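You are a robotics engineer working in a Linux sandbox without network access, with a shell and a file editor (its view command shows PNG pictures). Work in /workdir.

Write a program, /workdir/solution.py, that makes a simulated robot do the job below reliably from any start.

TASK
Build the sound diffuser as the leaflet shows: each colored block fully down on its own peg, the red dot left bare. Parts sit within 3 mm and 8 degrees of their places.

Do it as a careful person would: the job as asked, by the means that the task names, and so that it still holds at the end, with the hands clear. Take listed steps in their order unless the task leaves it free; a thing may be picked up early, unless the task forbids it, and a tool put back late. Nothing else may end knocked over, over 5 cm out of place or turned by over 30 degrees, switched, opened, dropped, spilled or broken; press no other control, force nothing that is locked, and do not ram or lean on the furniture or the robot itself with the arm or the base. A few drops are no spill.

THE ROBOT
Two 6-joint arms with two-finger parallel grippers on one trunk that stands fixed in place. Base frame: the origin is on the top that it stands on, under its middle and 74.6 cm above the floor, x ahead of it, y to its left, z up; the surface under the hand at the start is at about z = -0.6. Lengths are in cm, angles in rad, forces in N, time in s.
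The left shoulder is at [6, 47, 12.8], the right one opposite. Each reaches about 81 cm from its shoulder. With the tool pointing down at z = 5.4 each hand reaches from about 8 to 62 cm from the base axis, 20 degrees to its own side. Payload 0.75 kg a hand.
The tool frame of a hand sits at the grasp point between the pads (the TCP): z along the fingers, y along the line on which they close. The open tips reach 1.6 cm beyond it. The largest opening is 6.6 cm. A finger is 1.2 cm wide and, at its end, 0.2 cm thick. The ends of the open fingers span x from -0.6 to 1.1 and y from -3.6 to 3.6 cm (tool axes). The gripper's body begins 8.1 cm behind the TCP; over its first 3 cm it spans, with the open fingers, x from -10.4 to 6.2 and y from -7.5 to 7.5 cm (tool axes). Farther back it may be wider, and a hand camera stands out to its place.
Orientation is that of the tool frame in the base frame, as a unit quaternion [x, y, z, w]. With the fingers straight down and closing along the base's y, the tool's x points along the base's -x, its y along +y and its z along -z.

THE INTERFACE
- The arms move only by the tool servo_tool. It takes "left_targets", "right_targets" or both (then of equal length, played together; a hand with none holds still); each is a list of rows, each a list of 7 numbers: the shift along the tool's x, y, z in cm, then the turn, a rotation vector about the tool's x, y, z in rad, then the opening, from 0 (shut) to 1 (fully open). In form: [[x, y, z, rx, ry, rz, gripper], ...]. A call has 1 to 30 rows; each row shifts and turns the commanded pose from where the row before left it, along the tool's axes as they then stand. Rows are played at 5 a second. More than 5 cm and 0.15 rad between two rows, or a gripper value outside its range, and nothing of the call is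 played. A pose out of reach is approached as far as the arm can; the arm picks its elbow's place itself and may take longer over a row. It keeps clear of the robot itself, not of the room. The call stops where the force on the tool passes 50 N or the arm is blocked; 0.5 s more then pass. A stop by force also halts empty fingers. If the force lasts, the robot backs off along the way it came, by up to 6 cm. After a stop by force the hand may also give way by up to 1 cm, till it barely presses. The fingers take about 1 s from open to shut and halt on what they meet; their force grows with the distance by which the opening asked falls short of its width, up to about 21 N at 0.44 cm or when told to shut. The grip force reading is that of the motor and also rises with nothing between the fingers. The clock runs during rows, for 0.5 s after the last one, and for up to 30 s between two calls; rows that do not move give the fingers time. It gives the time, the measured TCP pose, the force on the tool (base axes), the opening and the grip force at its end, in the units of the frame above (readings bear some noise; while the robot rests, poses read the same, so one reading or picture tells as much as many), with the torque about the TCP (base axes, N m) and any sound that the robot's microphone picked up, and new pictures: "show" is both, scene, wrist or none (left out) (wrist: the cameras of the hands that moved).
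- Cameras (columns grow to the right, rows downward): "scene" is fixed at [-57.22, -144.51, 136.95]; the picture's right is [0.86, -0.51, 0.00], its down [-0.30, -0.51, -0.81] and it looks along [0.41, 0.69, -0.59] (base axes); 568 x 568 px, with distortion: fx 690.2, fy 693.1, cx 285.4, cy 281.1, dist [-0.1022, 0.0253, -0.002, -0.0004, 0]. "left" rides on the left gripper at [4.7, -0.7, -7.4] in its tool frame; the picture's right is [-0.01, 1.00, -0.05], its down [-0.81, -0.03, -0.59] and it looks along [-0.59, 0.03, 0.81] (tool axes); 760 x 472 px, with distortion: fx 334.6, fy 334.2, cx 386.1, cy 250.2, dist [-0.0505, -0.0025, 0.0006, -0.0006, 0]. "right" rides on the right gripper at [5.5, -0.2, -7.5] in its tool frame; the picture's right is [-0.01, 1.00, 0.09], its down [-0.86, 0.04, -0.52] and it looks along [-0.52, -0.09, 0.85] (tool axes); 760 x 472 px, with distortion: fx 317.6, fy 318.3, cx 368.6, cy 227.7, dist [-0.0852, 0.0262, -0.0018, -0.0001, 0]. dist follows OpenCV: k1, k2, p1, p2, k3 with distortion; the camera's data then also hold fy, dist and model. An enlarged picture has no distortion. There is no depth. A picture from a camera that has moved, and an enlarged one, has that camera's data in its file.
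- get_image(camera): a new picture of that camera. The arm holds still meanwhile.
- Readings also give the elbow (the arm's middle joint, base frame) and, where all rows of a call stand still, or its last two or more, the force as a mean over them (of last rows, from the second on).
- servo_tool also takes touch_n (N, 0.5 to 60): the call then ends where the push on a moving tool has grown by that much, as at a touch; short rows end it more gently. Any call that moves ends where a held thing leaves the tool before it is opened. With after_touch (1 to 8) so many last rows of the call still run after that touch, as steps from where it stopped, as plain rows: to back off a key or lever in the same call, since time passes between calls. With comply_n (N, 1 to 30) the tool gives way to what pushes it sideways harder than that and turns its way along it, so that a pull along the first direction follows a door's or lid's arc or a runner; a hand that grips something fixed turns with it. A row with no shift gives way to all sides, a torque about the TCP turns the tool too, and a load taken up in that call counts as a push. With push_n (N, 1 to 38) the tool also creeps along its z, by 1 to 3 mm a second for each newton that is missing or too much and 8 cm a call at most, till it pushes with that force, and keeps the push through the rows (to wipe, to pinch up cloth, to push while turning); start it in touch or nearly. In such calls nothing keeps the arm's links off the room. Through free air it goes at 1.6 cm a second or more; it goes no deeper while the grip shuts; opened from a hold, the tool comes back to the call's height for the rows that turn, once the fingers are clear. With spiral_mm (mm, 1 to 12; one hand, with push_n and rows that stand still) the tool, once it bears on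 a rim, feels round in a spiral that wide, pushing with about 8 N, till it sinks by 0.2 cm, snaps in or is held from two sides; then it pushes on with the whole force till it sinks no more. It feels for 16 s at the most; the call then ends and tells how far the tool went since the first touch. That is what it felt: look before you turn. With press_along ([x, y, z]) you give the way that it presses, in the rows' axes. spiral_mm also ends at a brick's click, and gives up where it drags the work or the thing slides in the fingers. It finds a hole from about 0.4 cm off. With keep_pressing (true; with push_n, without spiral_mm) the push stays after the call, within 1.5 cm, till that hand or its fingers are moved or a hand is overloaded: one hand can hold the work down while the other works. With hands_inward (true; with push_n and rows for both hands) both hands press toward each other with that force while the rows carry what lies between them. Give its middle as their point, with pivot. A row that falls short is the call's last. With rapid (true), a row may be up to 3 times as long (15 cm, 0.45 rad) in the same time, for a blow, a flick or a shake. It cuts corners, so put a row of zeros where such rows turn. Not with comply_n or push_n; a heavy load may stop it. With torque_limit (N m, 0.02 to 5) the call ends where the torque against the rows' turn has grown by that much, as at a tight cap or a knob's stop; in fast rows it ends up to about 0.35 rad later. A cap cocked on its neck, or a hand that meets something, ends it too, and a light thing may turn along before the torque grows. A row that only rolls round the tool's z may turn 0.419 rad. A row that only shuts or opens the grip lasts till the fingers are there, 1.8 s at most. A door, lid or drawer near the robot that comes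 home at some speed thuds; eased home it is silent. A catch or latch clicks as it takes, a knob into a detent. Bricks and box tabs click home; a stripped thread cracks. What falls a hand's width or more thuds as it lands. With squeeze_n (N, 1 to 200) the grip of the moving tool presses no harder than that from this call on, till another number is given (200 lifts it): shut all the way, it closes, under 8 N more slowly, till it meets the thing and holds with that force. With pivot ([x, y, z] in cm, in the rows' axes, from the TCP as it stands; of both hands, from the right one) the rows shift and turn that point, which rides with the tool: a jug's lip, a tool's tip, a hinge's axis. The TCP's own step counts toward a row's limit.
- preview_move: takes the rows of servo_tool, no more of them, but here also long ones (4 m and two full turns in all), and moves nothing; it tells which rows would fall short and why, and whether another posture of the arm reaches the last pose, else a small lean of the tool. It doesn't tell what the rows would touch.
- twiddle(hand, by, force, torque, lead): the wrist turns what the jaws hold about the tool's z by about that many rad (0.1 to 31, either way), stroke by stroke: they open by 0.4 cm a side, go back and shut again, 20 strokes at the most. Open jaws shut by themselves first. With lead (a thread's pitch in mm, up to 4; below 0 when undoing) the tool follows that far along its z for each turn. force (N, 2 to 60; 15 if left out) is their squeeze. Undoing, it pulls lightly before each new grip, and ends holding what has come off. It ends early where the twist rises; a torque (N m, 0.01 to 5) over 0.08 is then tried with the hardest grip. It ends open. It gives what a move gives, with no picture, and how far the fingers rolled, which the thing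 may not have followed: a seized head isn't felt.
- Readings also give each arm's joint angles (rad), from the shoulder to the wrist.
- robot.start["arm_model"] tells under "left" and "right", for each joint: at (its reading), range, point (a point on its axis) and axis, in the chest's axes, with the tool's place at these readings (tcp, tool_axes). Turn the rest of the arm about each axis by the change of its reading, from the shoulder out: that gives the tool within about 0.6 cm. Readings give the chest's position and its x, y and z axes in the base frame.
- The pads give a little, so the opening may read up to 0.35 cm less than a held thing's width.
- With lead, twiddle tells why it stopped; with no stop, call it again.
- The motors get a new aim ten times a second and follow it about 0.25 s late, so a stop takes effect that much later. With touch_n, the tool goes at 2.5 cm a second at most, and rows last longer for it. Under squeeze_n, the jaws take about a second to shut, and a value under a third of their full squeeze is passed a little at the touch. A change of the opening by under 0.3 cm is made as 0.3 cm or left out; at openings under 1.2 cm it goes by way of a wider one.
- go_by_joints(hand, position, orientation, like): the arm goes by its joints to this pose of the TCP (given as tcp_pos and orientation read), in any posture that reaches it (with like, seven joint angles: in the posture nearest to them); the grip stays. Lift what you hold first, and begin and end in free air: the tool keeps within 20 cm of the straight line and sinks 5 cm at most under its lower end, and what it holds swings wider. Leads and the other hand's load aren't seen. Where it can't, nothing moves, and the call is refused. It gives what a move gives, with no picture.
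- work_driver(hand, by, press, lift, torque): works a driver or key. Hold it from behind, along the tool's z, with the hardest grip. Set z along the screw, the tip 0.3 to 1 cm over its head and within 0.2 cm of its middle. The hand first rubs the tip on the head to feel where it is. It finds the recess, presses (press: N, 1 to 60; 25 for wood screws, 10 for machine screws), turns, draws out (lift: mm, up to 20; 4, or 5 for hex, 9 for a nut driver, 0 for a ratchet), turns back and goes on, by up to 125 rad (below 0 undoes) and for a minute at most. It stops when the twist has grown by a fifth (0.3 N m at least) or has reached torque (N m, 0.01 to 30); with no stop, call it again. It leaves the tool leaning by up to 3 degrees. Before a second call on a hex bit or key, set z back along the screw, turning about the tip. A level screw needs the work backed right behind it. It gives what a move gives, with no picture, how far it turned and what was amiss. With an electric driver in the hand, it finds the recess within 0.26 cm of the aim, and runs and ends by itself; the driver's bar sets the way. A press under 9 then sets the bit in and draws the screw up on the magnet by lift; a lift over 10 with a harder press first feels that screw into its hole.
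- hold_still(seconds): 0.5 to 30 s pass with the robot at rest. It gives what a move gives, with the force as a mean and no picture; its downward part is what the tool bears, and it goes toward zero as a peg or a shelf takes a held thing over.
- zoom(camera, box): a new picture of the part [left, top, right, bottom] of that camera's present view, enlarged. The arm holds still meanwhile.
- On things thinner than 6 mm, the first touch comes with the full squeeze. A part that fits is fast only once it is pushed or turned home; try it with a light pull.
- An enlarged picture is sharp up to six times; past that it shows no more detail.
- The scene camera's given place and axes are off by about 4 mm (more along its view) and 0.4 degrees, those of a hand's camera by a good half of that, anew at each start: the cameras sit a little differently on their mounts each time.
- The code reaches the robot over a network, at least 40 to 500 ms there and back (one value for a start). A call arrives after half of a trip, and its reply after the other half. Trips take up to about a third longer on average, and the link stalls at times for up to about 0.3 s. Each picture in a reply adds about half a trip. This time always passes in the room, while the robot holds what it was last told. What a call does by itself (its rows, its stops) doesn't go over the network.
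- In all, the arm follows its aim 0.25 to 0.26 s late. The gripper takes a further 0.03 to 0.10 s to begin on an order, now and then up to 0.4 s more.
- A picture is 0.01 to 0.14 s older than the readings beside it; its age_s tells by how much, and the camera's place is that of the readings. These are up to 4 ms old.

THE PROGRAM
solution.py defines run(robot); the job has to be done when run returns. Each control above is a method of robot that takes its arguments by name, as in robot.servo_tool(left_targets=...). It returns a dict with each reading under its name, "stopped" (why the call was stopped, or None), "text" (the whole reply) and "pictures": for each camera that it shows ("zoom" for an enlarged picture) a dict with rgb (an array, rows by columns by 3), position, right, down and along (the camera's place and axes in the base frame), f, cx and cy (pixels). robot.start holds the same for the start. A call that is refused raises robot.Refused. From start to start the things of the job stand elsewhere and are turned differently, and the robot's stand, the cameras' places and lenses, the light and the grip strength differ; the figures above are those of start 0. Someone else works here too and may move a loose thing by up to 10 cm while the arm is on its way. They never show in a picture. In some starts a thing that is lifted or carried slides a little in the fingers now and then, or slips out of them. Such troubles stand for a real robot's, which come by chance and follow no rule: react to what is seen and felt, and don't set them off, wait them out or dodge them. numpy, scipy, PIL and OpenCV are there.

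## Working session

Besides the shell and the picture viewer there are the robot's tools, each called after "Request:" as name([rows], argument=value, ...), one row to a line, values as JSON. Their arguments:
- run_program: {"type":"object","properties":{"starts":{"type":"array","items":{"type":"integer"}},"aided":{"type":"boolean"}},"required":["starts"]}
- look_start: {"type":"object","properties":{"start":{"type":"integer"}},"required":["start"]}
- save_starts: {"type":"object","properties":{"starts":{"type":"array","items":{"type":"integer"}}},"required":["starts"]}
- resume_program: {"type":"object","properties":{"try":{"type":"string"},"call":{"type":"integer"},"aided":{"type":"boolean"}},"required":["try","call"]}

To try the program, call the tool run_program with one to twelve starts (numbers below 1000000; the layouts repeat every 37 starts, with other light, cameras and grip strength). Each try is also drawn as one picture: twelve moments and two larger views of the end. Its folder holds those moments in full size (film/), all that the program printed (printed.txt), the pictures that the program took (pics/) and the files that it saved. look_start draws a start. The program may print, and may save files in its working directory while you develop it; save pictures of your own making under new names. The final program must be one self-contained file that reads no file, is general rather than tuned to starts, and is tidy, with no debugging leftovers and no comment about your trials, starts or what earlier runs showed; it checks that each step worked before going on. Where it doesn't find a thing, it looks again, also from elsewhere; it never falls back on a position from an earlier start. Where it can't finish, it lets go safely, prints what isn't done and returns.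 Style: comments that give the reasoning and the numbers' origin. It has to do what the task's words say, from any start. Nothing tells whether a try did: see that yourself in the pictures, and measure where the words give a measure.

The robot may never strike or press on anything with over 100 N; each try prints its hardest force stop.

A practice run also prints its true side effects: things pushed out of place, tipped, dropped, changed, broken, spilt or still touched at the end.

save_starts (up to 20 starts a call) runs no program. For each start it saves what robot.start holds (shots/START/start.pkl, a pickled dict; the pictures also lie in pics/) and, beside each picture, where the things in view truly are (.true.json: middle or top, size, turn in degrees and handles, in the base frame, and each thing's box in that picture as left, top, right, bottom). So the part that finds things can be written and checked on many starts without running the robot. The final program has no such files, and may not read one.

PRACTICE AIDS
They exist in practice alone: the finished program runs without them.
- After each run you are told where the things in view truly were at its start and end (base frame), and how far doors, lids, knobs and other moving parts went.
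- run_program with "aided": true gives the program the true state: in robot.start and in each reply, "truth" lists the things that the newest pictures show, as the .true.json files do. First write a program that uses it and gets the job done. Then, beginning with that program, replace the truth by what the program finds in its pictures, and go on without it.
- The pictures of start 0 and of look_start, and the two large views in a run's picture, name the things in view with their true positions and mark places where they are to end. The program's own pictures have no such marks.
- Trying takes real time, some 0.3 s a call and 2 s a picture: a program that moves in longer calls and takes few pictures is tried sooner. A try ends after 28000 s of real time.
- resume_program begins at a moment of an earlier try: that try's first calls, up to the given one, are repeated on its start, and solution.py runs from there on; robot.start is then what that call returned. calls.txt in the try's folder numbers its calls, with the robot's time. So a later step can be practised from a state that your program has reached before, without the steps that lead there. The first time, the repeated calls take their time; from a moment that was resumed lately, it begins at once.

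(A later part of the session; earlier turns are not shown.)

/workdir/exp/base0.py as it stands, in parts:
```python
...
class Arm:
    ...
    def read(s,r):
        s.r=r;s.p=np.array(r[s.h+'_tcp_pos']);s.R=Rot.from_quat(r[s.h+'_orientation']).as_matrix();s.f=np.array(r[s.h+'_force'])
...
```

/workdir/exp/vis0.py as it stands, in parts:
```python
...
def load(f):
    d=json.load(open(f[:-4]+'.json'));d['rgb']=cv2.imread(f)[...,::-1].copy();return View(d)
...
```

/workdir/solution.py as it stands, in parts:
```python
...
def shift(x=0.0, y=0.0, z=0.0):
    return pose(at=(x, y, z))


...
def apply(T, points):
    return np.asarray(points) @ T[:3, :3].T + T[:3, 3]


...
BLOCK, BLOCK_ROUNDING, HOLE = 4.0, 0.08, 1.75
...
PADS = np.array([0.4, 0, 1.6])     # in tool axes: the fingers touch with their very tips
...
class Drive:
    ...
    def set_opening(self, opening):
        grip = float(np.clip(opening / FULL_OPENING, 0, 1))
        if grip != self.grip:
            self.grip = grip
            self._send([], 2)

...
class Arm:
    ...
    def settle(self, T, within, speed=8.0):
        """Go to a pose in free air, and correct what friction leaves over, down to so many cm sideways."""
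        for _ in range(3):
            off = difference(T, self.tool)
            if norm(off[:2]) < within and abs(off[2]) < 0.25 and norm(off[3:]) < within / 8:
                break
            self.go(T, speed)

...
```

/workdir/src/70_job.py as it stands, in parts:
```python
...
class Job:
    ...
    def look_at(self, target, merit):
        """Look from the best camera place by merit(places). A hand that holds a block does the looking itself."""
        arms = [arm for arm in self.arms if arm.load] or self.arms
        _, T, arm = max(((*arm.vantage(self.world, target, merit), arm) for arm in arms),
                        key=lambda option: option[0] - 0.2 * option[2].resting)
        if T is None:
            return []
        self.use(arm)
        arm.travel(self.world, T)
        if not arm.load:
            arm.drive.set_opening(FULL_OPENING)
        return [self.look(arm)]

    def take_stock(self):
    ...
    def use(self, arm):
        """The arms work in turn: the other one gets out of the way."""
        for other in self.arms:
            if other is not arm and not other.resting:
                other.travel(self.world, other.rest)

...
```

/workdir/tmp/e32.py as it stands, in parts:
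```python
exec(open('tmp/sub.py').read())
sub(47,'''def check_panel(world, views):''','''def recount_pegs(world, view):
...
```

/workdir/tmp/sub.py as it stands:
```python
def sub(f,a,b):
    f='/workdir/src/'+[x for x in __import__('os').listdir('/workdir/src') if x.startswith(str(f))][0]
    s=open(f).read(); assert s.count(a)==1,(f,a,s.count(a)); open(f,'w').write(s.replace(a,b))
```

```bash
cd /workdir && cat tmp/stocks.py tmp/pics.py; python3 - <<'E'
import json,glob,numpy as np
for f in sorted(glob.glob('runs/039_start2135/pics/*.json'))[20:]:
    j=json.load(open(f)); print(f.split('/')[-1][:-5].replace('_left','L').replace('_right','R'), np.round(j['position'][2],1), end=' | ')
E
```

```text
import sys,glob,json,cv2,numpy as np
ims=[]
for r in sys.argv[1:]:
    fs=sorted(glob.glob(f'/workdir/runs/{r}/pics/*.png'),key=lambda f:int(f.split('/')[-1].split('_')[0]))
    fs=[f for f in fs if not f.split('/')[-1].startswith('000')]
    P=np.array([json.load(open(f[:-4]+'.json'))['position'] for f in fs]);d=np.linalg.norm(np.diff(P,axis=0),axis=1)
    for i in range(18,len(fs)-5):
        if (P[i+1:i+4,2]>26).all() and (d[i+1:i+3]>9).all() and d[i-1]<9:
            im=cv2.resize(cv2.imread(fs[i])[20:400,190:570],(220,220),interpolation=cv2.INTER_AREA);cv2.putText(im,r[-4:]+' '+fs[i].split('/')[-1][:5],(4,18),0,0.6,(0,160,0),2);ims.append(im)
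ims+=[ims[0]*0]*(-len(ims)%6)
cv2.imwrite('/workdir/tmp/a.png',np.vstack([np.hstack(ims[i:i+6]) for i in range(0,len(ims),6)]))
import sys,glob,cv2,numpy as np
r=sys.argv[1];ims=[]
for n in sys.argv[2:]:
    im=cv2.imread(glob.glob(f'/workdir/runs/{r}/pics/{int(n):03d}_*.png')[0])[20:400,190:570].copy();im=cv2.resize(im,(300,300),interpolation=cv2.INTER_AREA)
    cv2.putText(im,n,(4,18),0,0.6,(0,255,0),2);ims.append(im)
ims+=[ims[0]*0]*(-len(ims)%5)
cv2.imwrite('/workdir/tmp/a.png',np.vstack([np.hstack(ims[i:i+5]) for i in range(0,len(ims),5)]))
058L 21.4 | 060L 13.7 | 065L 11.4 | 068L 14.8 | 071L 13.7 | 074L 12.9 | 085L 15.4 | 087L 16.4 | 092R 22.2 | 095R 14.1 | 099R 11.8 | 103R 14.5 | 106R 14.0 | 108R 13.1 | 118R 15.6 | 121R 16.8 | 142L 16.6 | 144L 17.5 | 147L 20.8 | 149L 14.2 | 153L 31.8 | 155L 30.4 | 158L 33.0 | 163L 23.3 | 165L 14.5 | 169L 12.6 | 173L 16.0 | 176L 15.2 | 178L 14.4 | 187L 17.0 | 189L 18.0 | 207L 13.5 | 210L 14.6 | 214L 20.2 | 216L 14.3 | 221L 12.3 | 224L 17.8 | 227L 16.9 | 229L 14.6 | 231L 13.7 | 240L 16.4 | 242L 17.2 | 259L 17.3 | 261L 18.0 | 264L 23.0 | 267L 16.1 | 271L 14.1 | 273L 19.2 | 277L 18.7 | 280L 18.4 | 282L 16.4 | 285L 15.3 | 292L 17.5 | 309L 19.0 | 313L 22.3 | 315L 15.4 | 319L 13.5 | 322L 19.3 | 325L 18.7 | 329L 16.4 | 331L 15.5 | 340L 17.5 | 355L 18.7 | 358L 21.4 | 360L 15.2 | 366L 12.9 | 369L 20.8 | 372L 19.6 | 374L 17.6 | 376L 14.9 | 378L 14.1 | 386L 16.5 | 401L 18.4 | 405L 20.4 | 407L 14.9 | 412L 12.8 | 415L 18.0 | 417L 17.1 | 421L 14.2 | 423L 14.9 | 425L 13.8 | 433L 17.1 | 451L 19.2 | 456L 22.4 | 458L 18.7 | 462L 16.5 | 464L 25.1 | 467L 23.5 | 471L 21.4 | 473L 21.5 | 475L 19.3 | 477L 18.2 | 486L 20.1 | 501L 21.2 | 505L 22.8 | 508L 18.3 | 512L 16.0 | 517L 24.6 | 520L 23.8 | 525L 21.5 | 529L 19.0 | 531L 18.4 | 539L 20.1 | 556L 22.6 | 573L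 21.2 | 579R 22.7 | 581R 18.7 | 585R 16.4 | 589R 26.8 | 593R 26.0 | 597R 23.7 | 599R 21.6 | 602R 18.8 | 604R 18.9 | 606R 18.1 | 613R 20.2 | 634L 20.9 | 639R 22.3 | 641R 17.7 | 645R 15.8 | 649R 16.9 | 651R 15.3 | 661L 21.7 | 663L 18.3 | 668L 16.1 | 671L 27.3 | 675L 26.1 | 678L 24.1 | 680L 21.4 | 684L 19.2 | 685L 19.2 | 686L 19.2 | 687L 19.2 | 688L 19.2 | 690L 18.3 | 697L 20.8 | 701L 24.0 | 703L 20.1 | 707L 18.2 | 709L 28.0 | 712L 27.2 | 714L 25.1 | 717L 22.6 | 719L 20.2 | 721L 19.4 | 728L 21.7 | 745L 22.9 | 749L 22.9 | 752L 20.7 | 758L 18.2 | 762L 30.0 | 764L 28.8 | 768L 26.3 | 771L 26.4 | 773L 23.9 | 776L 21.7 | 778L 19.6 | 780L 18.5 | 787L 20.8 | 791L 30.8 | 793L 28.3 | 796L 35.3 | 817L 23.7 | 820L 23.3 | 822L 21.2 | 828L 18.9 | 830L 32.0 | 834L 30.9 | 835L 30.9 | 839L 28.6 | 842L 26.1 | 845L 26.2 | 849L 26.3 | 852L 26.2 | 854L 26.2 | 858L 24.2 | 862L 24.2 | 866L 21.7 | 868L 20.8 | 879L 23.8 | 895L 23.5 | 898L 34.2 | 900L 28.9 | 902L 26.8 | 
```

```bash
cd /workdir && python3 tmp/pics.py 039_start2135 752 758 762 778 780 787 791 793 796 817 && python3 - <<'E'
import json,glob,numpy as np
for n in (778,780,787):
    j=json.load(open(glob.glob(f'runs/039_start2135/pics/{n}_*.json')[0])); print(n,j['position'],j['along'])
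E
sed -n 778,792p runs/039_start2135/calls.txt; grep -n "def holds\|def pressing_pose\|def pressing_point\|def entry_height" -A26 src/60_plan.py | head -150
```

```text
778 [37.45, 18.76, 19.59] [-0.0433, -0.2325, -0.9716]
780 [37.38, 18.84, 18.51] [-0.0423, -0.2351, -0.971]
787 [37.67, 19.05, 20.8] [-0.0507, -0.2125, -0.9759]
778 1380.7 s get_image
779 1383.2 s servo_tool
780 1384.4 s servo_tool
781 1384.7 s get_image
782 1387.2 s servo_tool
783 1388.4 s servo_tool
784 1388.6 s get_image
785 1390.3 s servo_tool
786 1391.5 s servo_tool
787 1391.8 s get_image
788 1393.6 s servo_tool
789 1394.8 s servo_tool
790 1395.9 s servo_tool
791 1396.2 s get_image
792 1397.9 s servo_tool
15:def holds(block, scale):
16-    """Ways to hold a block between two of its sides, as its poses in tool axes, and what each costs.
17-
18-    The tool leans about the closing line. At 10 degrees the camera sees a side of the block and the pegs around.
19-    Near 30 degrees it is straight over the block and sees only its top; leaning the other way hides the pegs.
20-    """
21-    height, ways = HEIGHT[block.kind] * scale, []
22-    for lean in range(-40, 51, 10) if block.T[2, 2] > 0.95 else range(-175, 180, 15):
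23-        cost = np.interp(lean, (-90, -40, 0, 10, 20, 30, 50, 90), (1, 4, 0.2, 0, 0.3, 1, 1.6, 1))
24-        # Neighbours on the panel are 2.3 cm lower at least, which leaves room for the shallower grip.
25-        for depth in (1.5, 2.2) if abs(lean) < 60 else (height / 2, height - 1.8):
26-            ways.append((grip_at(height - depth, lean), cost + 0.3 * (depth < 2)))
27-        # A block that is hemmed in is taken by a corner, or across its edges: friction holds it even so.
28-        for z in (0.55, height / 2, height - 0.55) if block.hemmed_in else ():
29-            ways += [(grip_at(z, lean) @ shift(x=way * (BLOCK / 2 * scale - 0.55)), cost + 5) for way in (-1, 0, 1)]
30-            ways += [(grip_at(z, lean) @ pose(turn * UP), cost + 5 + 12 * abs(turn)) for turn in (-0.4, -0.2, 0.2, 0.4)]
31-    return tuple(np.array(part) for part in zip(*ways))
32-
33-
34-def station_costs(world, arm, T, grips, rise, ignore, narrower=0.0):
35-    """For each grip and quarter turn, the cost of having a block at T and `rise` above it; infinite if impossible."""
36-    tools = (T @ QUARTERS @ np.linalg.inv(grips)[:, None]).reshape(-1, 4, 4)
37-    margin = np.minimum(*(arm.linkage.margin(shift(z=z) @ tools, arm.eye.offsets) for z in (0, rise)))
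38-    openings = np.repeat(np.maximum(opening_for(grips, world.scale) - narrower, 0), 4).round(1)
39-    costs = np.full(len(tools), np.inf)
40-    for opening in set(openings[margin > 0.05]):
41-        fit = (margin > 0.05) & (openings == opening)
--
51:def entry_height(world, cell):
52-    """How high over its seat a block has to come in to pass over the pegs and its neighbours."""
53-    neighbours = [HEIGHT[block.kind] for block in world.in_state("seated")
54-                  if abs(np.subtract(block.cell, cell)).max() == 1]
55-    return max(neighbours, default=PEG_HEIGHT) * world.scale + 0.8
56-
57-
58-def entry_costs(arm, block, grips, scale):
59-    """What it costs to take a block down between others with each grip. The camera should stand just beside it.
60-
61-    The taller the block, the farther an unseen lean puts its foot off. From far beside it, little of the panel shows.
62-    """
63-    unseen = np.interp(side_shown(arm.eye, grips, scale), (0, 0.4, 1.2, 3, 5), (4, 1, 0, 0, 4))
64-    return np.where(is_square(grips), unseen * (HEIGHT[block.kind] / HEIGHT["brown"]) ** 2, np.inf)
65-
66-
67-def best_moves(world, arms, block, goals, ignore=()):
68-    """For each goal (pose, peg or None), the cheapest Move that takes the block there in one grip."""
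69-    grips, grip_costs = holds(block, world.scale)
70-    moves, ignore = [NO_MOVE] * len(goals), [block, *ignore]
71-    slopes = abs((block.T @ QUARTERS @ np.linalg.inv(grips)[:, None])[..., 2, 1])
72-    for arm in arms:
73-        taking = station_costs(world, arm, block.T, grips, 4.5, ignore, block.hemmed_in * FINGER_GAP / 2)
74-        taking += np.where(slopes < 0.75, 12 * slopes ** 2, np.inf)       # level jaws come down past it most easily
75-        taking += grip_costs[:, None]
76-        usable = np.isfinite(taking.min(1))
77-        for i, (goal, cell) in enumerate(goals if usable.any() else []):
--
188:def pressing_point(block, scale):
189-    """Where to press a block, in its own axes: on its top, towards the high side if it leans, but over the peg.
190-
191-    A leaning block turns about its low edge, so the force there is levered up by as much as 1.4 times.
192-    """
193-    return np.r_[np.clip(20 * block.T[2, :2], -PEG / 2, PEG / 2), HEIGHT[block.kind]] * scale
194-
195-
196:def pressing_pose(world, arms, block):
197-    """The arm, and the tool's pose, that put the shut finger tips on that point when the block is fully down."""
198-    leans, best = np.arange(-50, 51, 10), (np.inf, None, None)
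199-    spot = world.seat(block.cell, block.T) @ pose(at=pressing_point(block, world.scale))
200-    # Shut, the tips reach a millimetre farther; leaning, they touch with a corner.
201-    grips = np.array([grip_at(0, lean, PADS + (-0.5 * np.sign(lean), 0, 0.1)) for lean in leans])
202-    for arm in arms:
203-        costs = station_costs(world, arm, spot, grips, 4, [block], FULL_OPENING) + abs(leans[:, None] - 10) / 20
204-        k, quarter = np.unravel_index(costs.argmin(), costs.shape)
205-        if costs.min() < best[0]:
206-            best = costs.min(), arm, spot @ QUARTERS[quarter] @ inverse(grips[k])
207-    return best[1:]
```

View /workdir/tmp/a.png

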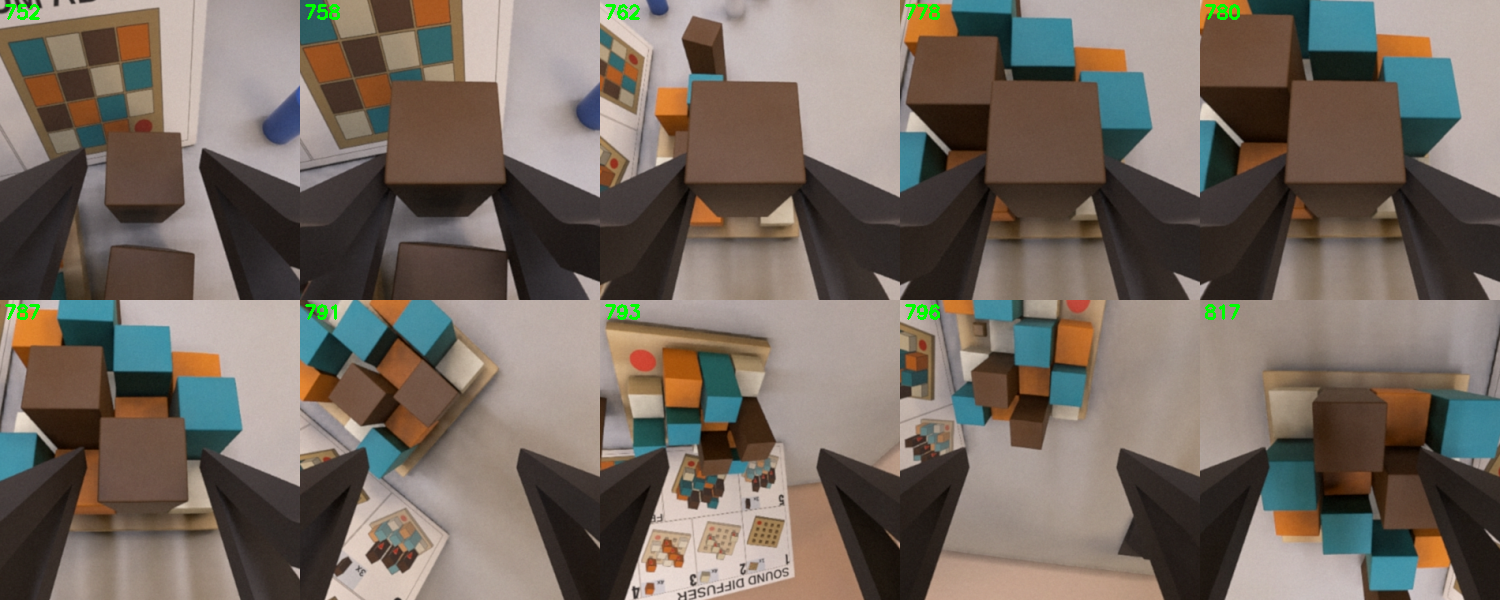

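```bash
cd /workdir && grep -n "^PADS\|^PEG_HEIGHT\|^PEG\b\|^BLOCK" src/*.py && python3 - <<'E'
exec(open('tmp/sub.py').read())
sub(70,'''        self.use(arm)
        arm.drive.set_opening(0)
        if arm.drive.width > BLOCK / 2:''','''        self.use(arm)
        # The tips may still be level with the top of a block that stands proud. They are shut 1.5 cm above it.
        too_low = apply(block.T, top)[2] + 1.5 - apply(arm.tool, PADS)[2]
        arm.settle(shift(z=max(too_low, 0)) @ arm.tool, 1.0)
        arm.drive.set_opening(0)
        if arm.drive.width > BLOCK / 2:''')
E
./build.sh && md5sum solution.py && python3 -c "import ast;ast.parse(open('solution.py').read())" && diff <(cat tmp/src_039/70_job.py) src/70_job.py; grep -n "_DROP\|trace.txt\|pickle" solution.py
```

```text
src/20_shapes.py:6:BLOCK, BLOCK_ROUNDING, HOLE = 4.0, 0.08, 1.75
src/20_shapes.py:8:PEG, PEG_SHOULDER, PEG_TOP, PEG_HEIGHT = 1.6, 1.0, 1.2, 1.2
src/20_shapes.py:16:PADS = np.array([0.4, 0, 1.6])     # in tool axes: the fingers touch with their very tips
2395 solution.py
c257d1fb3dfdf9daa170952a97cf3e20  solution.py
281a282,284
>         # The tips may still be level with the top of a block that stands proud. They are shut 1.5 cm above it.
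>         too_low = apply(block.T, top)[2] + 1.5 - apply(arm.tool, PADS)[2]
>         arm.settle(shift(z=max(too_low, 0)) @ arm.tool, 1.0)
```

Request:
run_program(starts=[2172,2139,2140,2136,2137,2138,2141,2143,2144,2146,2147,2149])

```text
start 2172: the program ran to its end; ended at 1479 s after 735 calls; force stops 1, the hardest at 50 N; side effects: none; picture: runs/040_start2172/film.png
truly, at the start (base frame, cm): diffuser panel middle [39.7, 9.8, 1.2], turned -91.0 degrees; cream block middle [18.2, 25.3, 1.3], turned 15.0 degrees; cream block middle [17.2, -19.9, 1.3], turned -106.0 degrees; cream block middle [21.2, 9.0, 1.3], turned -2.0 degrees; cream block middle [23.8, 30.7, 1.3], turned -164.0 degrees; orange block middle [33.9, 25.7, 2.4], turned 70.0 degrees; orange block middle [27.6, -3.4, 2.4], turned -73.0 degrees; orange block middle [50.8, 33.4, 2.4], turned 99.0 degrees; orange block middle [46.4, 27.8, 2.4], turned 159.0 degrees; teal block middle [33.4, -8.0, 3.6], turned -79.0 degrees; teal block middle [38.7, -12.7, 3.6], turned 3.0 degrees; teal block middle [44.4, -16.8, 3.6], turned -70.0 degrees; teal block middle [26.4, 36.3, 3.6], turned 85.0 degrees; brown block middle [32.3, 32.2, 4.8], turned 98.0 degrees; brown block middle [41.9, -3.9, 4.8], turned -19.0 degrees; brown block middle [47.4, -5.1, 4.8], turned -103.0 degrees
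truly, at the end (base frame, cm): diffuser panel middle [39.7, 9.8, 1.2], turned -91.0 degrees; cream block middle [41.7, 7.8, 3.2], turned -91.0 degrees; cream block middle [37.6, 3.9, 3.2], turned 89.0 degrees; cream block middle [33.8, 16.0, 3.2], turned -92.0 degrees; cream block middle [45.8, 11.7, 3.3], turned 89.0 degrees; orange block middle [37.7, 11.9, 4.4], turned 179.0 degrees; orange block middle [41.9, 15.8, 4.4], turned -91.0 degrees; orange block middle [33.7, 8.0, 4.4], turned -1.0 degrees; orange block middle [45.5, 3.7, 4.4], turned -91.0 degrees; teal block middle [41.6, 3.8, 5.6], turned -92.0 degrees; teal block middle [37.6, 7.9, 5.6], turned 178.0 degrees; teal block middle [33.7, 12.0, 5.6], turned -92.0 degrees; teal block middle [45.9, 15.7, 5.6], turned -91.0 degrees; brown block middle [37.9, 15.9, 6.8], turned -1.0 degrees; brown block middle [41.8, 11.8, 6.7], turned 89.0 degrees; brown block middle [45.7, 7.6, 6.8], turned 178.0 degrees
The diffuser is built.

start 2139: the program ran to its end; ended at 947 s after 555 calls; force stops 0; side effects: none; picture: runs/040_start2139/film.png
truly, at the start (base frame, cm): diffuser panel middle [39.6, 14.0, 0.7], turned 176.0 degrees; cream block middle [18.4, 27.7, 0.8], turned 163.0 degrees; cream block middle [26.2, -1.7, 0.8], turned -93.0 degrees; cream block middle [23.6, 16.4, 0.8], turned 2.0 degrees; cream block middle [21.0, 34.4, 0.8], turned -113.0 degrees; orange block middle [42.5, 44.0, 2.0], turned -140.0 degrees; orange block middle [40.1, -5.4, 2.0], turned -1.0 degrees; orange block middle [32.9, -5.3, 2.0], turned 61.0 degrees; orange block middle [37.3, 34.5, 2.0], turned -162.0 degrees; teal block middle [32.1, 45.4, 3.2], turned 158.0 degrees; teal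 block middle [39.8, -20.8, 3.2], turned 30.0 degrees; teal block middle [54.0, 31.8, 3.2], turned 62.0 degrees; teal block middle [30.5, 29.9, 3.2], turned 105.0 degrees; brown block middle [47.1, -16.7, 4.4], turned 109.0 degrees; brown block middle [18.1, -5.1, 4.4], turned 172.0 degrees; brown block middle [44.7, -0.5, 4.4], turned 168.0 degrees
truly, at the end (base frame, cm): diffuser panel middle [37.9, 14.7, 0.7], turned 178.0 degrees; cream block middle [31.7, 17.0, 2.8], turned -1.0 degrees; cream block middle [39.8, 8.3, 2.8], turned -92.0 degrees; cream block middle [35.8, 12.7, 2.8], turned 88.0 degrees; cream block middle [44.5, 20.7, 2.8], turned 177.0 degrees; orange block middle [44.1, 12.3, 4.0], turned -93.0 degrees; orange block middle [31.4, 8.7, 4.1], turned 88.0 degrees; orange block middle [40.2, 16.7, 4.1], turned 88.0 degrees; orange block middle [36.1, 21.0, 4.1], turned -3.0 degrees; teal block middle [35.9, 16.9, 5.3], turned 87.0 degrees; teal block middle [31.6, 12.8, 5.3], turned 178.0 degrees; teal block middle [40.3, 20.9, 5.3], turned -93.0 degrees; teal block middle [44.0, 8.1, 5.3], turned -2.0 degrees; brown block middle [35.6, 8.4, 6.5], turned 88.0 degrees; brown block middle [44.3, 16.5, 6.5], turned 177.0 degrees; brown block middle [40.0, 12.5, 6.5], turned 178.0 degrees
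The diffuser is built.

start 2140: the program ran to its end; ended at 1197 s after 702 calls; force stops 1, the hardest at 50 N; side effects: none; picture: runs/040_start2140/film.png
truly, at the start (base frame, cm): diffuser panel middle [41.0, 6.4, 1.6], turned -87.0 degrees; cream block middle [16.7, 22.0, 1.7], turned 60.0 degrees; cream block middle [19.8, -19.9, 1.7], turned -151.0 degrees; cream block middle [24.6, -6.1, 1.7], turned -54.0 degrees; cream block middle [11.6, 28.0, 1.7], turned 138.0 degrees; orange block middle [31.4, 21.9, 2.9], turned -55.0 degrees; orange block middle [50.5, -23.2, 2.9], turned -85.0 degrees; orange block middle [31.0, -11.5, 2.9], turned -95.0 degrees; orange block middle [33.0, -17.6, 2.9], turned 75.0 degrees; teal block middle [37.0, 25.4, 4.1], turned -89.0 degrees; teal block middle [27.9, 35.4, 4.1], turned 91.0 degrees; teal block middle [43.9, -16.5, 4.1], turned 179.0 degrees; teal block middle [39.5, 32.2, 4.1], turned 24.0 degrees; brown block middle [50.4, 24.4, 5.3], turned -31.0 degrees; brown block middle [58.7, -19.8, 5.3], turned 50.0 degrees; brown block middle [44.8, -9.4, 5.3], turned -118.0 degrees
truly, at the end (base frame, cm): diffuser panel middle [40.9, 6.4, 1.6], turned -87.0 degrees; cream block middle [43.1, 4.4, 3.7], turned -87.0 degrees; cream block middle [39.2, 0.1, 3.7], turned 92.0 degrees; cream block middle [34.5, 12.3, 3.7], turned -87.0 degrees; cream block middle [47.0, 8.7, 3.7], turned -177.0 degrees; orange block middle [38.8, 8.4, 4.9], turned 3.0 degrees; orange block middle [47.4, 0.5, 4.9], turned 2.0 degrees; orange block middle [42.7, 12.7, 4.9], turned -87.0 degrees; orange block middle [34.9, 4.0, 4.9], turned -87.0 degrees; teal block middle [34.7, 8.1, 6.1], turned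 -88.0 degrees; teal block middle [46.8, 12.8, 6.1], turned -88.0 degrees; teal block middle [43.3, 0.2, 6.1], turned -87.0 degrees; teal block middle [38.9, 4.3, 6.1], turned -177.0 degrees; brown block middle [43.0, 8.5, 7.3], turned 92.0 degrees; brown block middle [38.6, 12.5, 7.3], turned -177.0 degrees; brown block middle [47.1, 4.6, 7.3], turned -87.0 degrees
The diffuser is built.

start 2136: the program ran to its end; ended at 1177 s after 681 calls; force stops 0; side effects: none; picture: runs/040_start2136/film.png
truly, at the start (base frame, cm): diffuser panel middle [36.9, 16.7, 1.1], turned -105.0 degrees; cream block middle [11.4, 32.0, 1.2], turned 104.0 degrees; cream block middle [13.0, 3.0, 1.2], turned -71.0 degrees; cream block middle [19.6, 12.7, 1.2], turned -71.0 degrees; cream block middle [22.9, 37.7, 1.2], turned 16.0 degrees; orange block middle [33.6, 44.7, 2.4], turned 151.0 degrees; orange block middle [32.1, -3.7, 2.4], turned -52.0 degrees; orange block middle [47.0, 31.8, 2.4], turned -71.0 degrees; orange block middle [35.5, -14.7, 2.4], turned 48.0 degrees; teal block middle [39.1, 37.7, 3.6], turned -67.0 degrees; teal block middle [51.4, -14.4, 3.6], turned -133.0 degrees; teal block middle [44.2, -7.7, 3.6], turned -105.0 degrees; teal block middle [36.0, 2.1, 3.6], turned 173.0 degrees; brown block middle [21.8, 27.5, 4.8], turned -92.0 degrees; brown block middle [53.6, 42.0, 4.8], turned 164.0 degrees; brown block middle [45.4, 0.2, 4.8], turned -72.0 degrees
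truly, at the end (base frame, cm): diffuser panel middle [36.6, 16.9, 1.1], turned -104.0 degrees; cream block middle [43.1, 17.4, 3.2], turned 166.0 degrees; cream block middle [38.1, 14.4, 3.2], turned 76.0 degrees; cream block middle [33.0, 11.4, 3.2], turned -14.0 degrees; cream block middle [32.1, 24.5, 3.2], turned -14.0 degrees; orange block middle [35.1, 19.5, 4.5], turned 76.0 degrees; orange block middle [30.1, 16.5, 4.4], turned -104.0 degrees; orange block middle [40.1, 22.4, 4.5], turned -14.0 degrees; orange block middle [41.1, 9.4, 4.4], turned 76.0 degrees; teal block middle [44.2, 21.4, 5.6], turned 166.0 degrees; teal block middle [37.1, 10.4, 5.6], turned -104.0 degrees; teal block middle [34.1, 15.5, 5.6], turned -104.0 degrees; teal block middle [31.1, 20.5, 5.6], turned -104.0 degrees; brown block middle [39.1, 18.4, 6.8], turned 166.0 degrees; brown block middle [42.1, 13.4, 6.9], turned -104.0 degrees; brown block middle [36.2, 23.5, 6.9], turned 166.0 degrees
Looking again: the orange block is not where it was
The diffuser is built.

start 2137: the program ran to its end; ended at 1128 s after 658 calls; force stops 0; side effects: none; picture: runs/040_start2137/film.png
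truly, at the start (base frame, cm): diffuser panel middle [21.1, 13.9, 0.9], turned -93.0 degrees; cream block middle [19.4, 29.0, 1.0], turned -79.0 degrees; cream block middle [19.9, -10.9, 1.0], turned 90.0 degrees; cream block middle [12.8, -2.5, 1.0], turned 129.0 degrees; cream block middle [9.1, 33.1, 1.0], turned -104.0 degrees; orange block middle [28.9, 32.8, 2.2], turned -90.0 degrees; orange block middle [25.9, 38.4, 2.2], turned -62.0 degrees; orange block middle [40.4, 33.2, 2.2], turned -55.0 degrees; orange block middle [41.8, -10.0, 2.2], turned -156.0 degrees; teal block middle [34.8, 29.2, 3.4], turned -98.0 degrees; teal block middle [33.0, -9.3, 3.4], turned 13.0 degrees; teal block middle [42.3, 24.6, 3.4], turned 15.0 degrees; teal block middle [56.1, -8.3, 3.4], turned 69.0 degrees; brown block middle [36.4, 0.9, 4.6], turned -76.0 degrees; brown block middle [28.5, -14.3, 4.6], turned -18.0 degrees; brown block middle [33.9, -19.3, 4.6], turned -86.0 degrees
truly, at the end (base frame, cm): diffuser panel middle [21.1, 13.9, 0.9], turned -93.0 degrees; cream block middle [27.3, 15.6, 3.0], turned -93.0 degrees; cream block middle [18.8, 7.8, 3.0], turned -3.0 degrees; cream block middle [15.2, 20.3, 3.1], turned 87.0 degrees; cream block middle [23.0, 11.8, 3.0], turned 87.0 degrees; orange block middle [14.8, 12.1, 4.2], turned -93.0 degrees; orange block middle [23.4, 19.9, 4.2], turned 177.0 degrees; orange block middle [19.1, 16.0, 4.2], turned 87.0 degrees; orange block middle [26.9, 7.4, 4.2], turned 87.0 degrees; teal block middle [27.6, 19.7, 5.4], turned -3.0 degrees; teal block middle [22.9, 7.6, 5.4], turned -93.0 degrees; teal block middle [19.0, 11.9, 5.4], turned 177.0 degrees; teal block middle [15.0, 16.2, 5.4], turned 177.0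 degrees; brown block middle [23.2, 15.8, 6.6], turned -3.0 degrees; brown block middle [27.1, 11.4, 6.6], turned 177.0 degrees; brown block middle [19.3, 20.1, 6.6], turned 88.0 degrees
The diffuser is built.

start 2138: the program ran to its end; ended at 962 s after 593 calls; force stops 0; side effects: none; picture: runs/040_start2138/film.png
truly, at the start (base frame, cm): diffuser panel middle [38.7, 11.6, 1.1], turned 63.0 degrees; cream block middle [20.5, 23.9, 1.2], turned -126.0 degrees; cream block middle [24.4, -12.3, 1.2], turned 27.0 degrees; cream block middle [15.3, 1.8, 1.2], turned -9.0 degrees; cream block middle [14.5, 33.8, 1.2], turned -56.0 degrees; orange block middle [18.8, 15.5, 2.4], turned -78.0 degrees; orange block middle [30.6, -13.1, 2.4], turned -80.0 degrees; orange block middle [30.5, -6.5, 2.4], turned -100.0 degrees; orange block middle [35.7, 41.9, 2.4], turned 68.0 degrees; teal block middle [35.9, 33.7, 3.7], turned -170.0 degrees; teal block middle [37.2, -16.4, 3.7], turned -110.0 degrees; teal block middle [38.1, -9.4, 3.7], turned -88.0 degrees; teal block middle [46.4, 43.1, 3.7], turned -58.0 degrees; brown block middle [43.7, 33.0, 4.9], turned -51.0 degrees; brown block middle [46.0, -17.0, 4.9], turned 5.0 degrees; brown block middle [47.3, -8.3, 4.9], turned -102.0 degrees
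truly, at the end (base frame, cm): diffuser panel middle [38.6, 11.7, 1.1], turned 63.0 degrees; cream block middle [43.5, 16.5, 3.3], turned 153.0 degrees; cream block middle [31.8, 12.8, 3.3], turned 153.0 degrees; cream block middle [37.7, 14.7, 3.3], turned 63.0 degrees; cream block middle [41.4, 3.0, 3.3], turned 153.0 degrees; orange block middle [39.5, 8.8, 4.5], turned 152.0 degrees; orange block middle [35.8, 20.5, 4.5], turned 63.0 degrees; orange block middle [33.7, 7.0, 4.5], turned -27.0 degrees; orange block middle [45.4, 10.7, 4.5], turned 62.0 degrees; teal block middle [39.7, 18.5, 5.8], turned 153.0 degrees; teal block middle [43.3, 6.7, 5.8], turned -27.0 degrees; teal block middle [29.8, 9.0, 5.8], turned -27.0 degrees; teal block middle [41.5, 12.6, 5.8], turned -27.0 degrees; brown block middle [35.7, 10.8, 7.1], turned 62.0 degrees; brown block middle [37.5, 4.9, 7.1], turned 63.0 degrees; brown block middle [33.9, 16.6, 7.1], turned 153.0 degrees
The diffuser is built.

start 2141: the program ran to its end; ended at 1103 s after 641 calls; force stops 0; side effects: none; picture: runs/040_start2141/film.png
truly, at the start (base frame, cm): diffuser panel middle [38.3, 12.0, 1.3], turned -111.0 degrees; cream block middle [15.3, 11.9, 1.4], turned -48.0 degrees; cream block middle [15.2, -7.6, 1.4], turned -11.0 degrees; cream block middle [12.2, 5.0, 1.4], turned -85.0 degrees; cream block middle [32.9, 49.7, 1.4], turned -79.0 degrees; orange block middle [30.1, -17.9, 2.7], turned 159.0 degrees; orange block middle [36.8, -9.4, 2.7], turned -93.0 degrees; orange block middle [30.1, -4.4, 2.7], turned -102.0 degrees; orange block middle [27.9, 39.8, 2.7], turned 6.0 degrees; teal block middle [37.5, 33.3, 4.0], turned -93.0 degrees; teal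 block middle [25.8, -9.2, 4.0], turned 57.0 degrees; teal block middle [31.0, 33.3, 4.0], turned 86.0 degrees; teal block middle [44.4, 35.8, 4.0], turned 50.0 degrees; brown block middle [37.2, 42.9, 5.3], turned -107.0 degrees; brown block middle [42.9, -17.6, 5.3], turned -77.0 degrees; brown block middle [44.6, -6.3, 5.3], turned -101.0 degrees
truly, at the end (base frame, cm): diffuser panel middle [38.3, 12.0, 1.3], turned -111.0 degrees; cream block middle [45.2, 11.7, 3.6], turned 158.0 degrees; cream block middle [39.5, 9.2, 3.6], turned 68.0 degrees; cream block middle [34.6, 20.6, 3.6], turned -21.0 degrees; cream block middle [33.8, 6.7, 3.6], turned -21.0 degrees; orange block middle [31.3, 12.4, 4.9], turned -22.0 degrees; orange block middle [42.1, 3.4, 4.9], turned -21.0 degrees; orange block middle [42.7, 17.4, 4.9], turned -21.0 degrees; orange block middle [37.0, 14.9, 4.9], turned 159.0 degrees; teal block middle [37.9, 5.1, 6.2], turned 69.0 degrees; teal block middle [32.9, 16.5, 6.2], turned -21.0 degrees; teal block middle [46.8, 15.8, 6.2], turned -112.0 degrees; teal block middle [35.4, 10.8, 6.2], turned 159.0 degrees; brown block middle [43.6, 7.6, 7.4], turned 69.0 degrees; brown block middle [41.1, 13.3, 7.4], turned -21.0 degrees; brown block middle [38.7, 19.0, 7.4], turned 159.0 degrees
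The diffuser is built.

start 2143: the program ran to its end; ended at 912 s after 572 calls; force stops 0; side effects: none; picture: runs/040_start2143/film.png
truly, at the start (base frame, cm): diffuser panel middle [30.8, 12.5, 1.0], turned -94.0 degrees; cream block middle [15.9, 13.5, 1.1], turned -91.0 degrees; cream block middle [28.7, -21.4, 1.1], turned -51.0 degrees; cream block middle [14.8, -8.5, 1.1], turned -25.0 degrees; cream block middle [14.3, 30.3, 1.1], turned 96.0 degrees; orange block middle [27.7, 29.7, 2.3], turned 53.0 degrees; orange block middle [46.5, 3.9, 2.3], turned 81.0 degrees; orange block middle [23.4, -9.7, 2.3], turned -100.0 degrees; orange block middle [31.2, 36.9, 2.3], turned 151.0 degrees; teal block middle [37.4, -3.4, 3.5], turned -103.0 degrees; teal block middle [46.9, -7.8, 3.5], turned -54.0 degrees; teal block middle [40.0, -21.2, 3.5], turned -117.0 degrees; teal block middle [41.3, 32.8, 3.5], turned -94.0 degrees; brown block middle [44.6, -13.6, 4.6], turned -143.0 degrees; brown block middle [47.0, 26.0, 4.6], turned -128.0 degrees; brown block middle [47.4, 15.4, 4.6], turned -46.0 degrees
truly, at the end (base frame, cm): diffuser panel middle [30.8, 12.5, 1.0], turned -94.0 degrees; cream block middle [36.9, 14.2, 3.1], turned 86.0 degrees; cream block middle [28.4, 6.6, 3.1], turned 87.0 degrees; cream block middle [32.6, 10.4, 3.1], turned -4.0 degrees; cream block middle [25.2, 18.9, 3.1], turned 86.0 degrees; orange block middle [28.9, 14.7, 4.3], turned -3.0 degrees; orange block middle [24.6, 10.9, 4.3], turned 87.0 degrees; orange block middle [33.2, 18.4, 4.2], turned 87.0 degrees; orange block middle [36.4, 6.1, 4.3], turned 87.0 degrees; teal block middle [37.2, 18.1, 5.4], turned 87.0 degrees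; teal block middle [28.6, 10.7, 5.4], turned 86.0 degrees; teal block middle [32.4, 6.4, 5.4], turned -94.0 degrees; teal block middle [24.9, 14.9, 5.4], turned -3.0 degrees; brown block middle [32.9, 14.3, 6.6], turned 177.0 degrees; brown block middle [29.2, 18.6, 6.6], turned 86.0 degrees; brown block middle [36.6, 10.2, 6.6], turned -93.0 degrees
The diffuser is built.

start 2144: the program ran to its end; ended at 1081 s after 582 calls; force stops 0; side effects: none; picture: runs/040_start2144/film.png
truly, at the start (base frame, cm): diffuser panel middle [37.2, 12.4, 1.0], turned -93.0 degrees; cream block middle [19.6, 14.8, 1.1], turned -127.0 degrees; cream block middle [20.8, -7.8, 1.1], turned -12.0 degrees; cream block middle [17.3, 3.3, 1.1], turned 77.0 degrees; cream block middle [23.0, 24.7, 1.1], turned 84.0 degrees; orange block middle [34.2, 26.5, 2.3], turned 94.0 degrees; orange block middle [32.0, -18.0, 2.3], turned -97.0 degrees; orange block middle [34.5, -6.1, 2.3], turned 132.0 degrees; orange block middle [51.2, -13.5, 2.3], turned -56.0 degrees; teal block middle [40.5, 28.2, 3.4], turned -131.0 degrees; teal block middle [42.7, -2.1, 3.4], turned -98.0 degrees; teal block middle [32.4, 40.4, 3.4], turned -55.0 degrees; teal block middle [49.1, -4.4, 3.4], turned 136.0 degrees; brown block middle [47.9, 26.6, 4.6], turned -22.0 degrees; brown block middle [39.3, -16.7, 4.6], turned 73.0 degrees; brown block middle [42.3, 35.4, 4.6], turned -21.0 degrees
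truly, at the end (base frame, cm): diffuser panel middle [36.7, 12.5, 1.0], turned -93.0 degrees; cream block middle [30.9, 18.9, 3.1], turned -3.0 degrees; cream block middle [34.3, 6.6, 3.1], turned -3.0 degrees; cream block middle [42.9, 14.2, 3.1], turned -92.0 degrees; cream block middle [38.6, 10.4, 3.1], turned -3.0 degrees; orange block middle [34.8, 14.7, 4.2], turned -3.0 degrees; orange block middle [42.4, 6.1, 4.3], turned -93.0 degrees; orange block middle [39.0, 18.5, 4.3], turned 87.0 degrees; orange block middle [30.5, 10.8, 4.2], turned 86.0 degrees; teal block middle [30.7, 14.9, 5.4], turned 177.0 degrees; teal block middle [38.4, 6.4, 5.4], turned -93.0 degrees; teal block middle [43.1, 18.3, 5.4], turned -93.0 degrees; teal block middle [34.6, 10.6, 5.4], turned -3.0 degrees; brown block middle [38.8, 14.5, 6.6], turned -3.0 degrees; brown block middle [35.0, 18.6, 6.6], turned 177.0 degrees; brown block middle [42.6, 10.2, 6.6], turned 177.0 degrees
Looking again: the cream block is not where it was
The diffuser is built.

start 2146: the program ran to its end; ended at 964 s after 593 calls; force stops 0; side effects: none; picture: runs/040_start2146/film.png
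truly, at the start (base frame, cm): diffuser panel middle [28.8, 12.6, 1.1], turned -94.0 degrees; cream block middle [19.9, 28.8, 1.2], turned -176.0 degrees; cream block middle [11.6, -16.9, 1.2], turned 76.0 degrees; cream block middle [20.1, -1.4, 1.2], turned -49.0 degrees; cream block middle [8.4, 24.0, 1.2], turned 35.0 degrees; orange block middle [25.4, -12.4, 2.4], turned 157.0 degrees; orange block middle [37.1, -16.8, 2.4], turned -110.0 degrees; orange block middle [30.7, -7.2, 2.4], turned 96.0 degrees; orange block middle [28.1, 39.8, 2.4], turned 71.0 degrees; teal block middle [44.2, 11.9, 3.7], turned -168.0 degrees; teal block middle [50.4, -18.1, 3.7], turned -102.0 degrees; teal block middle [43.8, 27.9, 3.7], turned -64.0 degrees; teal block middle [46.1, 35.0, 3.7], turned -62.0 degrees; brown block middle [47.7, 19.8, 4.9], turned -7.0 degrees; brown block middle [37.0, -6.9, 4.9], turned -150.0 degrees; brown block middle [43.3, -2.4, 4.9], turned -108.0 degrees
truly, at the end (base frame, cm): diffuser panel middle [28.4, 12.5, 1.1], turned -95.0 degrees; cream block middle [22.4, 19.5, 3.3], turned 175.0 degrees; cream block middle [25.7, 6.2, 3.3], turned 175.0 degrees; cream block middle [35.0, 14.2, 3.3], turned 175.0 degrees; cream block middle [30.3, 10.2, 3.3], turned 175.0 degrees; orange block middle [31.1, 18.8, 4.5], turned 85.0 degrees; orange block middle [34.3, 5.5, 4.5], turned 87.0 degrees; orange block middle [21.7, 10.9, 4.5], turned 85.0 degrees; orange block middle [26.4, 14.9, 4.5], turned -94.0 degrees; teal block middle [22.1, 15.2, 5.8], turned -94.0 degrees; teal block middle [30.0, 5.9, 5.8], turned -95.0 degrees; teal block middle [26.0, 10.6, 5.8], turned -5.0 degrees; teal block middle [35.3, 18.5, 5.8], turned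 -5.0 degrees; brown block middle [34.7, 9.8, 7.1], turned 176.0 degrees; brown block middle [26.7, 19.2, 7.1], turned -94.0 degrees; brown block middle [30.7, 14.4, 7.1], turned -4.0 degrees
The diffuser is built.

start 2147: the program ran to its end; ended at 1091 s after 564 calls; force stops 0; side effects: none; picture: runs/040_start2147/film.png
truly, at the start (base frame, cm): diffuser panel middle [34.0, 9.9, 0.8], turned 172.0 degrees; cream block middle [27.5, 24.4, 0.9], turned -154.0 degrees; cream block middle [15.5, -13.3, 0.9], turned 145.0 degrees; cream block middle [27.9, -13.3, 0.9], turned -48.0 degrees; cream block middle [29.0, 42.6, 0.9], turned 118.0 degrees; orange block middle [40.5, -5.1, 2.0], turned 1.0 degrees; orange block middle [33.6, -17.4, 2.0], turned 54.0 degrees; orange block middle [31.9, -7.8, 2.0], turned -85.0 degrees; orange block middle [19.2, 14.4, 2.0], turned -7.0 degrees; teal block middle [50.7, 3.1, 3.2], turned -18.0 degrees; teal block middle [49.3, 26.1, 3.2], turned -52.0 degrees; teal block middle [53.6, 39.4, 3.2], turned -87.0 degrees; teal block middle [42.6, 32.7, 3.2], turned -7.0 degrees; brown block middle [48.3, -7.1, 4.4], turned 121.0 degrees; brown block middle [54.7, -21.1, 4.4], turned -62.0 degrees; brown block middle [39.0, 23.7, 4.4], turned -91.0 degrees
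truly, at the end (base frame, cm): diffuser panel middle [33.9, 9.9, 0.8], turned 172.0 degrees; cream block middle [31.6, 8.2, 2.8], turned -8.0 degrees; cream block middle [28.2, 12.7, 2.8], turned -98.0 degrees; cream block middle [35.0, 3.6, 2.8], turned -98.0 degrees; cream block middle [40.7, 15.0, 2.8], turned 172.0 degrees; orange block middle [39.5, 7.0, 4.0], turned 82.0 degrees; orange block middle [27.0, 4.7, 4.0], turned 172.0 degrees; orange block middle [36.1, 11.6, 4.0], turned -8.0 degrees; orange block middle [32.7, 16.2, 4.0], turned -98.0 degrees; teal block middle [39.0, 3.1, 5.2], turned -99.0 degrees; teal block middle [32.1, 12.1, 5.2], turned -98.0 degrees; teal block middle [27.6, 8.7, 5.2], turned 172.0 degrees; teal block middle [36.7, 15.6, 5.2], turned 172.0 degrees; brown block middle [31.0, 4.2, 6.4], turned 82.0 degrees; brown block middle [40.1, 11.0, 6.3], turned -98.0 degrees; brown block middle [35.5, 7.6, 6.4], turned 172.0 degrees
Looking again: stopped in row 5 (right hand): the held thing left the tool; the commanded pose is now the measured one
The diffuser is built.

start 2149: the program ran to its end; ended at 946 s after 545 calls; force stops 0; side effects: none; picture: runs/040_start2149/film.png
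truly, at the start (base frame, cm): diffuser panel middle [36.0, 6.2, 1.0], turned -87.0 degrees; cream block middle [11.1, 14.4, 1.1], turned 49.0 degrees; cream block middle [14.0, -25.8, 1.1], turned 64.0 degrees; cream block middle [14.4, 6.8, 1.1], turned 4.0 degrees; cream block middle [18.4, 32.3, 1.1], turned -36.0 degrees; orange block middle [35.5, -9.0, 2.4], turned -101.0 degrees; orange block middle [16.3, -8.9, 2.4], turned 36.0 degrees; orange block middle [34.6, -15.7, 2.4], turned -121.0 degrees; orange block middle [27.9, 24.2, 2.4], turned 128.0 degrees; teal block middle [42.0, -22.6, 3.7], turned -99.0 degrees; teal block middle [25.1, -13.2, 3.7], turned -55.0 degrees; teal block middle [21.2, 17.8, 3.7], turned -89.0 degrees; teal block middle [41.5, 31.5, 3.7], turned -64.0 degrees; brown block middle [42.6, 22.9, 5.0], turned -91.0 degrees; brown block middle [35.7, 22.4, 5.0], turned 69.0 degrees; brown block middle [43.4, -8.5, 5.0], turned -13.0 degrees
truly, at the end (base frame, cm): diffuser panel middle [35.8, 6.3, 1.0], turned -87.0 degrees; cream block middle [28.7, 12.8, 3.3], turned 3.0 degrees; cream block middle [33.9, -0.7, 3.3], turned 92.0 degrees; cream block middle [38.2, 4.1, 3.3], turned -177.0 degrees; cream block middle [42.5, 8.9, 3.3], turned -177.0 degrees; orange block middle [43.0, -0.3, 4.6], turned -87.0 degrees; orange block middle [33.4, 8.4, 4.6], turned -177.0 degrees; orange block middle [29.1, 3.6, 4.6], turned 93.0 degrees; orange block middle [37.7, 13.3, 4.7], turned 3.0 degrees; teal block middle [38.4, -0.6, 6.0], turned -177.0 degrees; teal block middle [42.3, 13.4, 6.0], turned 3.0 degrees; teal block middle [28.8, 8.3, 6.0], turned 93.0 degrees; teal block middle [33.6, 3.9, 5.9], turned -177.0 degrees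; brown block middle [38.0, 8.7, 7.3], turned 3.0 degrees; brown block middle [33.2, 12.9, 7.3], turned 3.0 degrees; brown block middle [42.7, 4.2, 7.3], turned 93.0 degrees
The diffuser is built.
```

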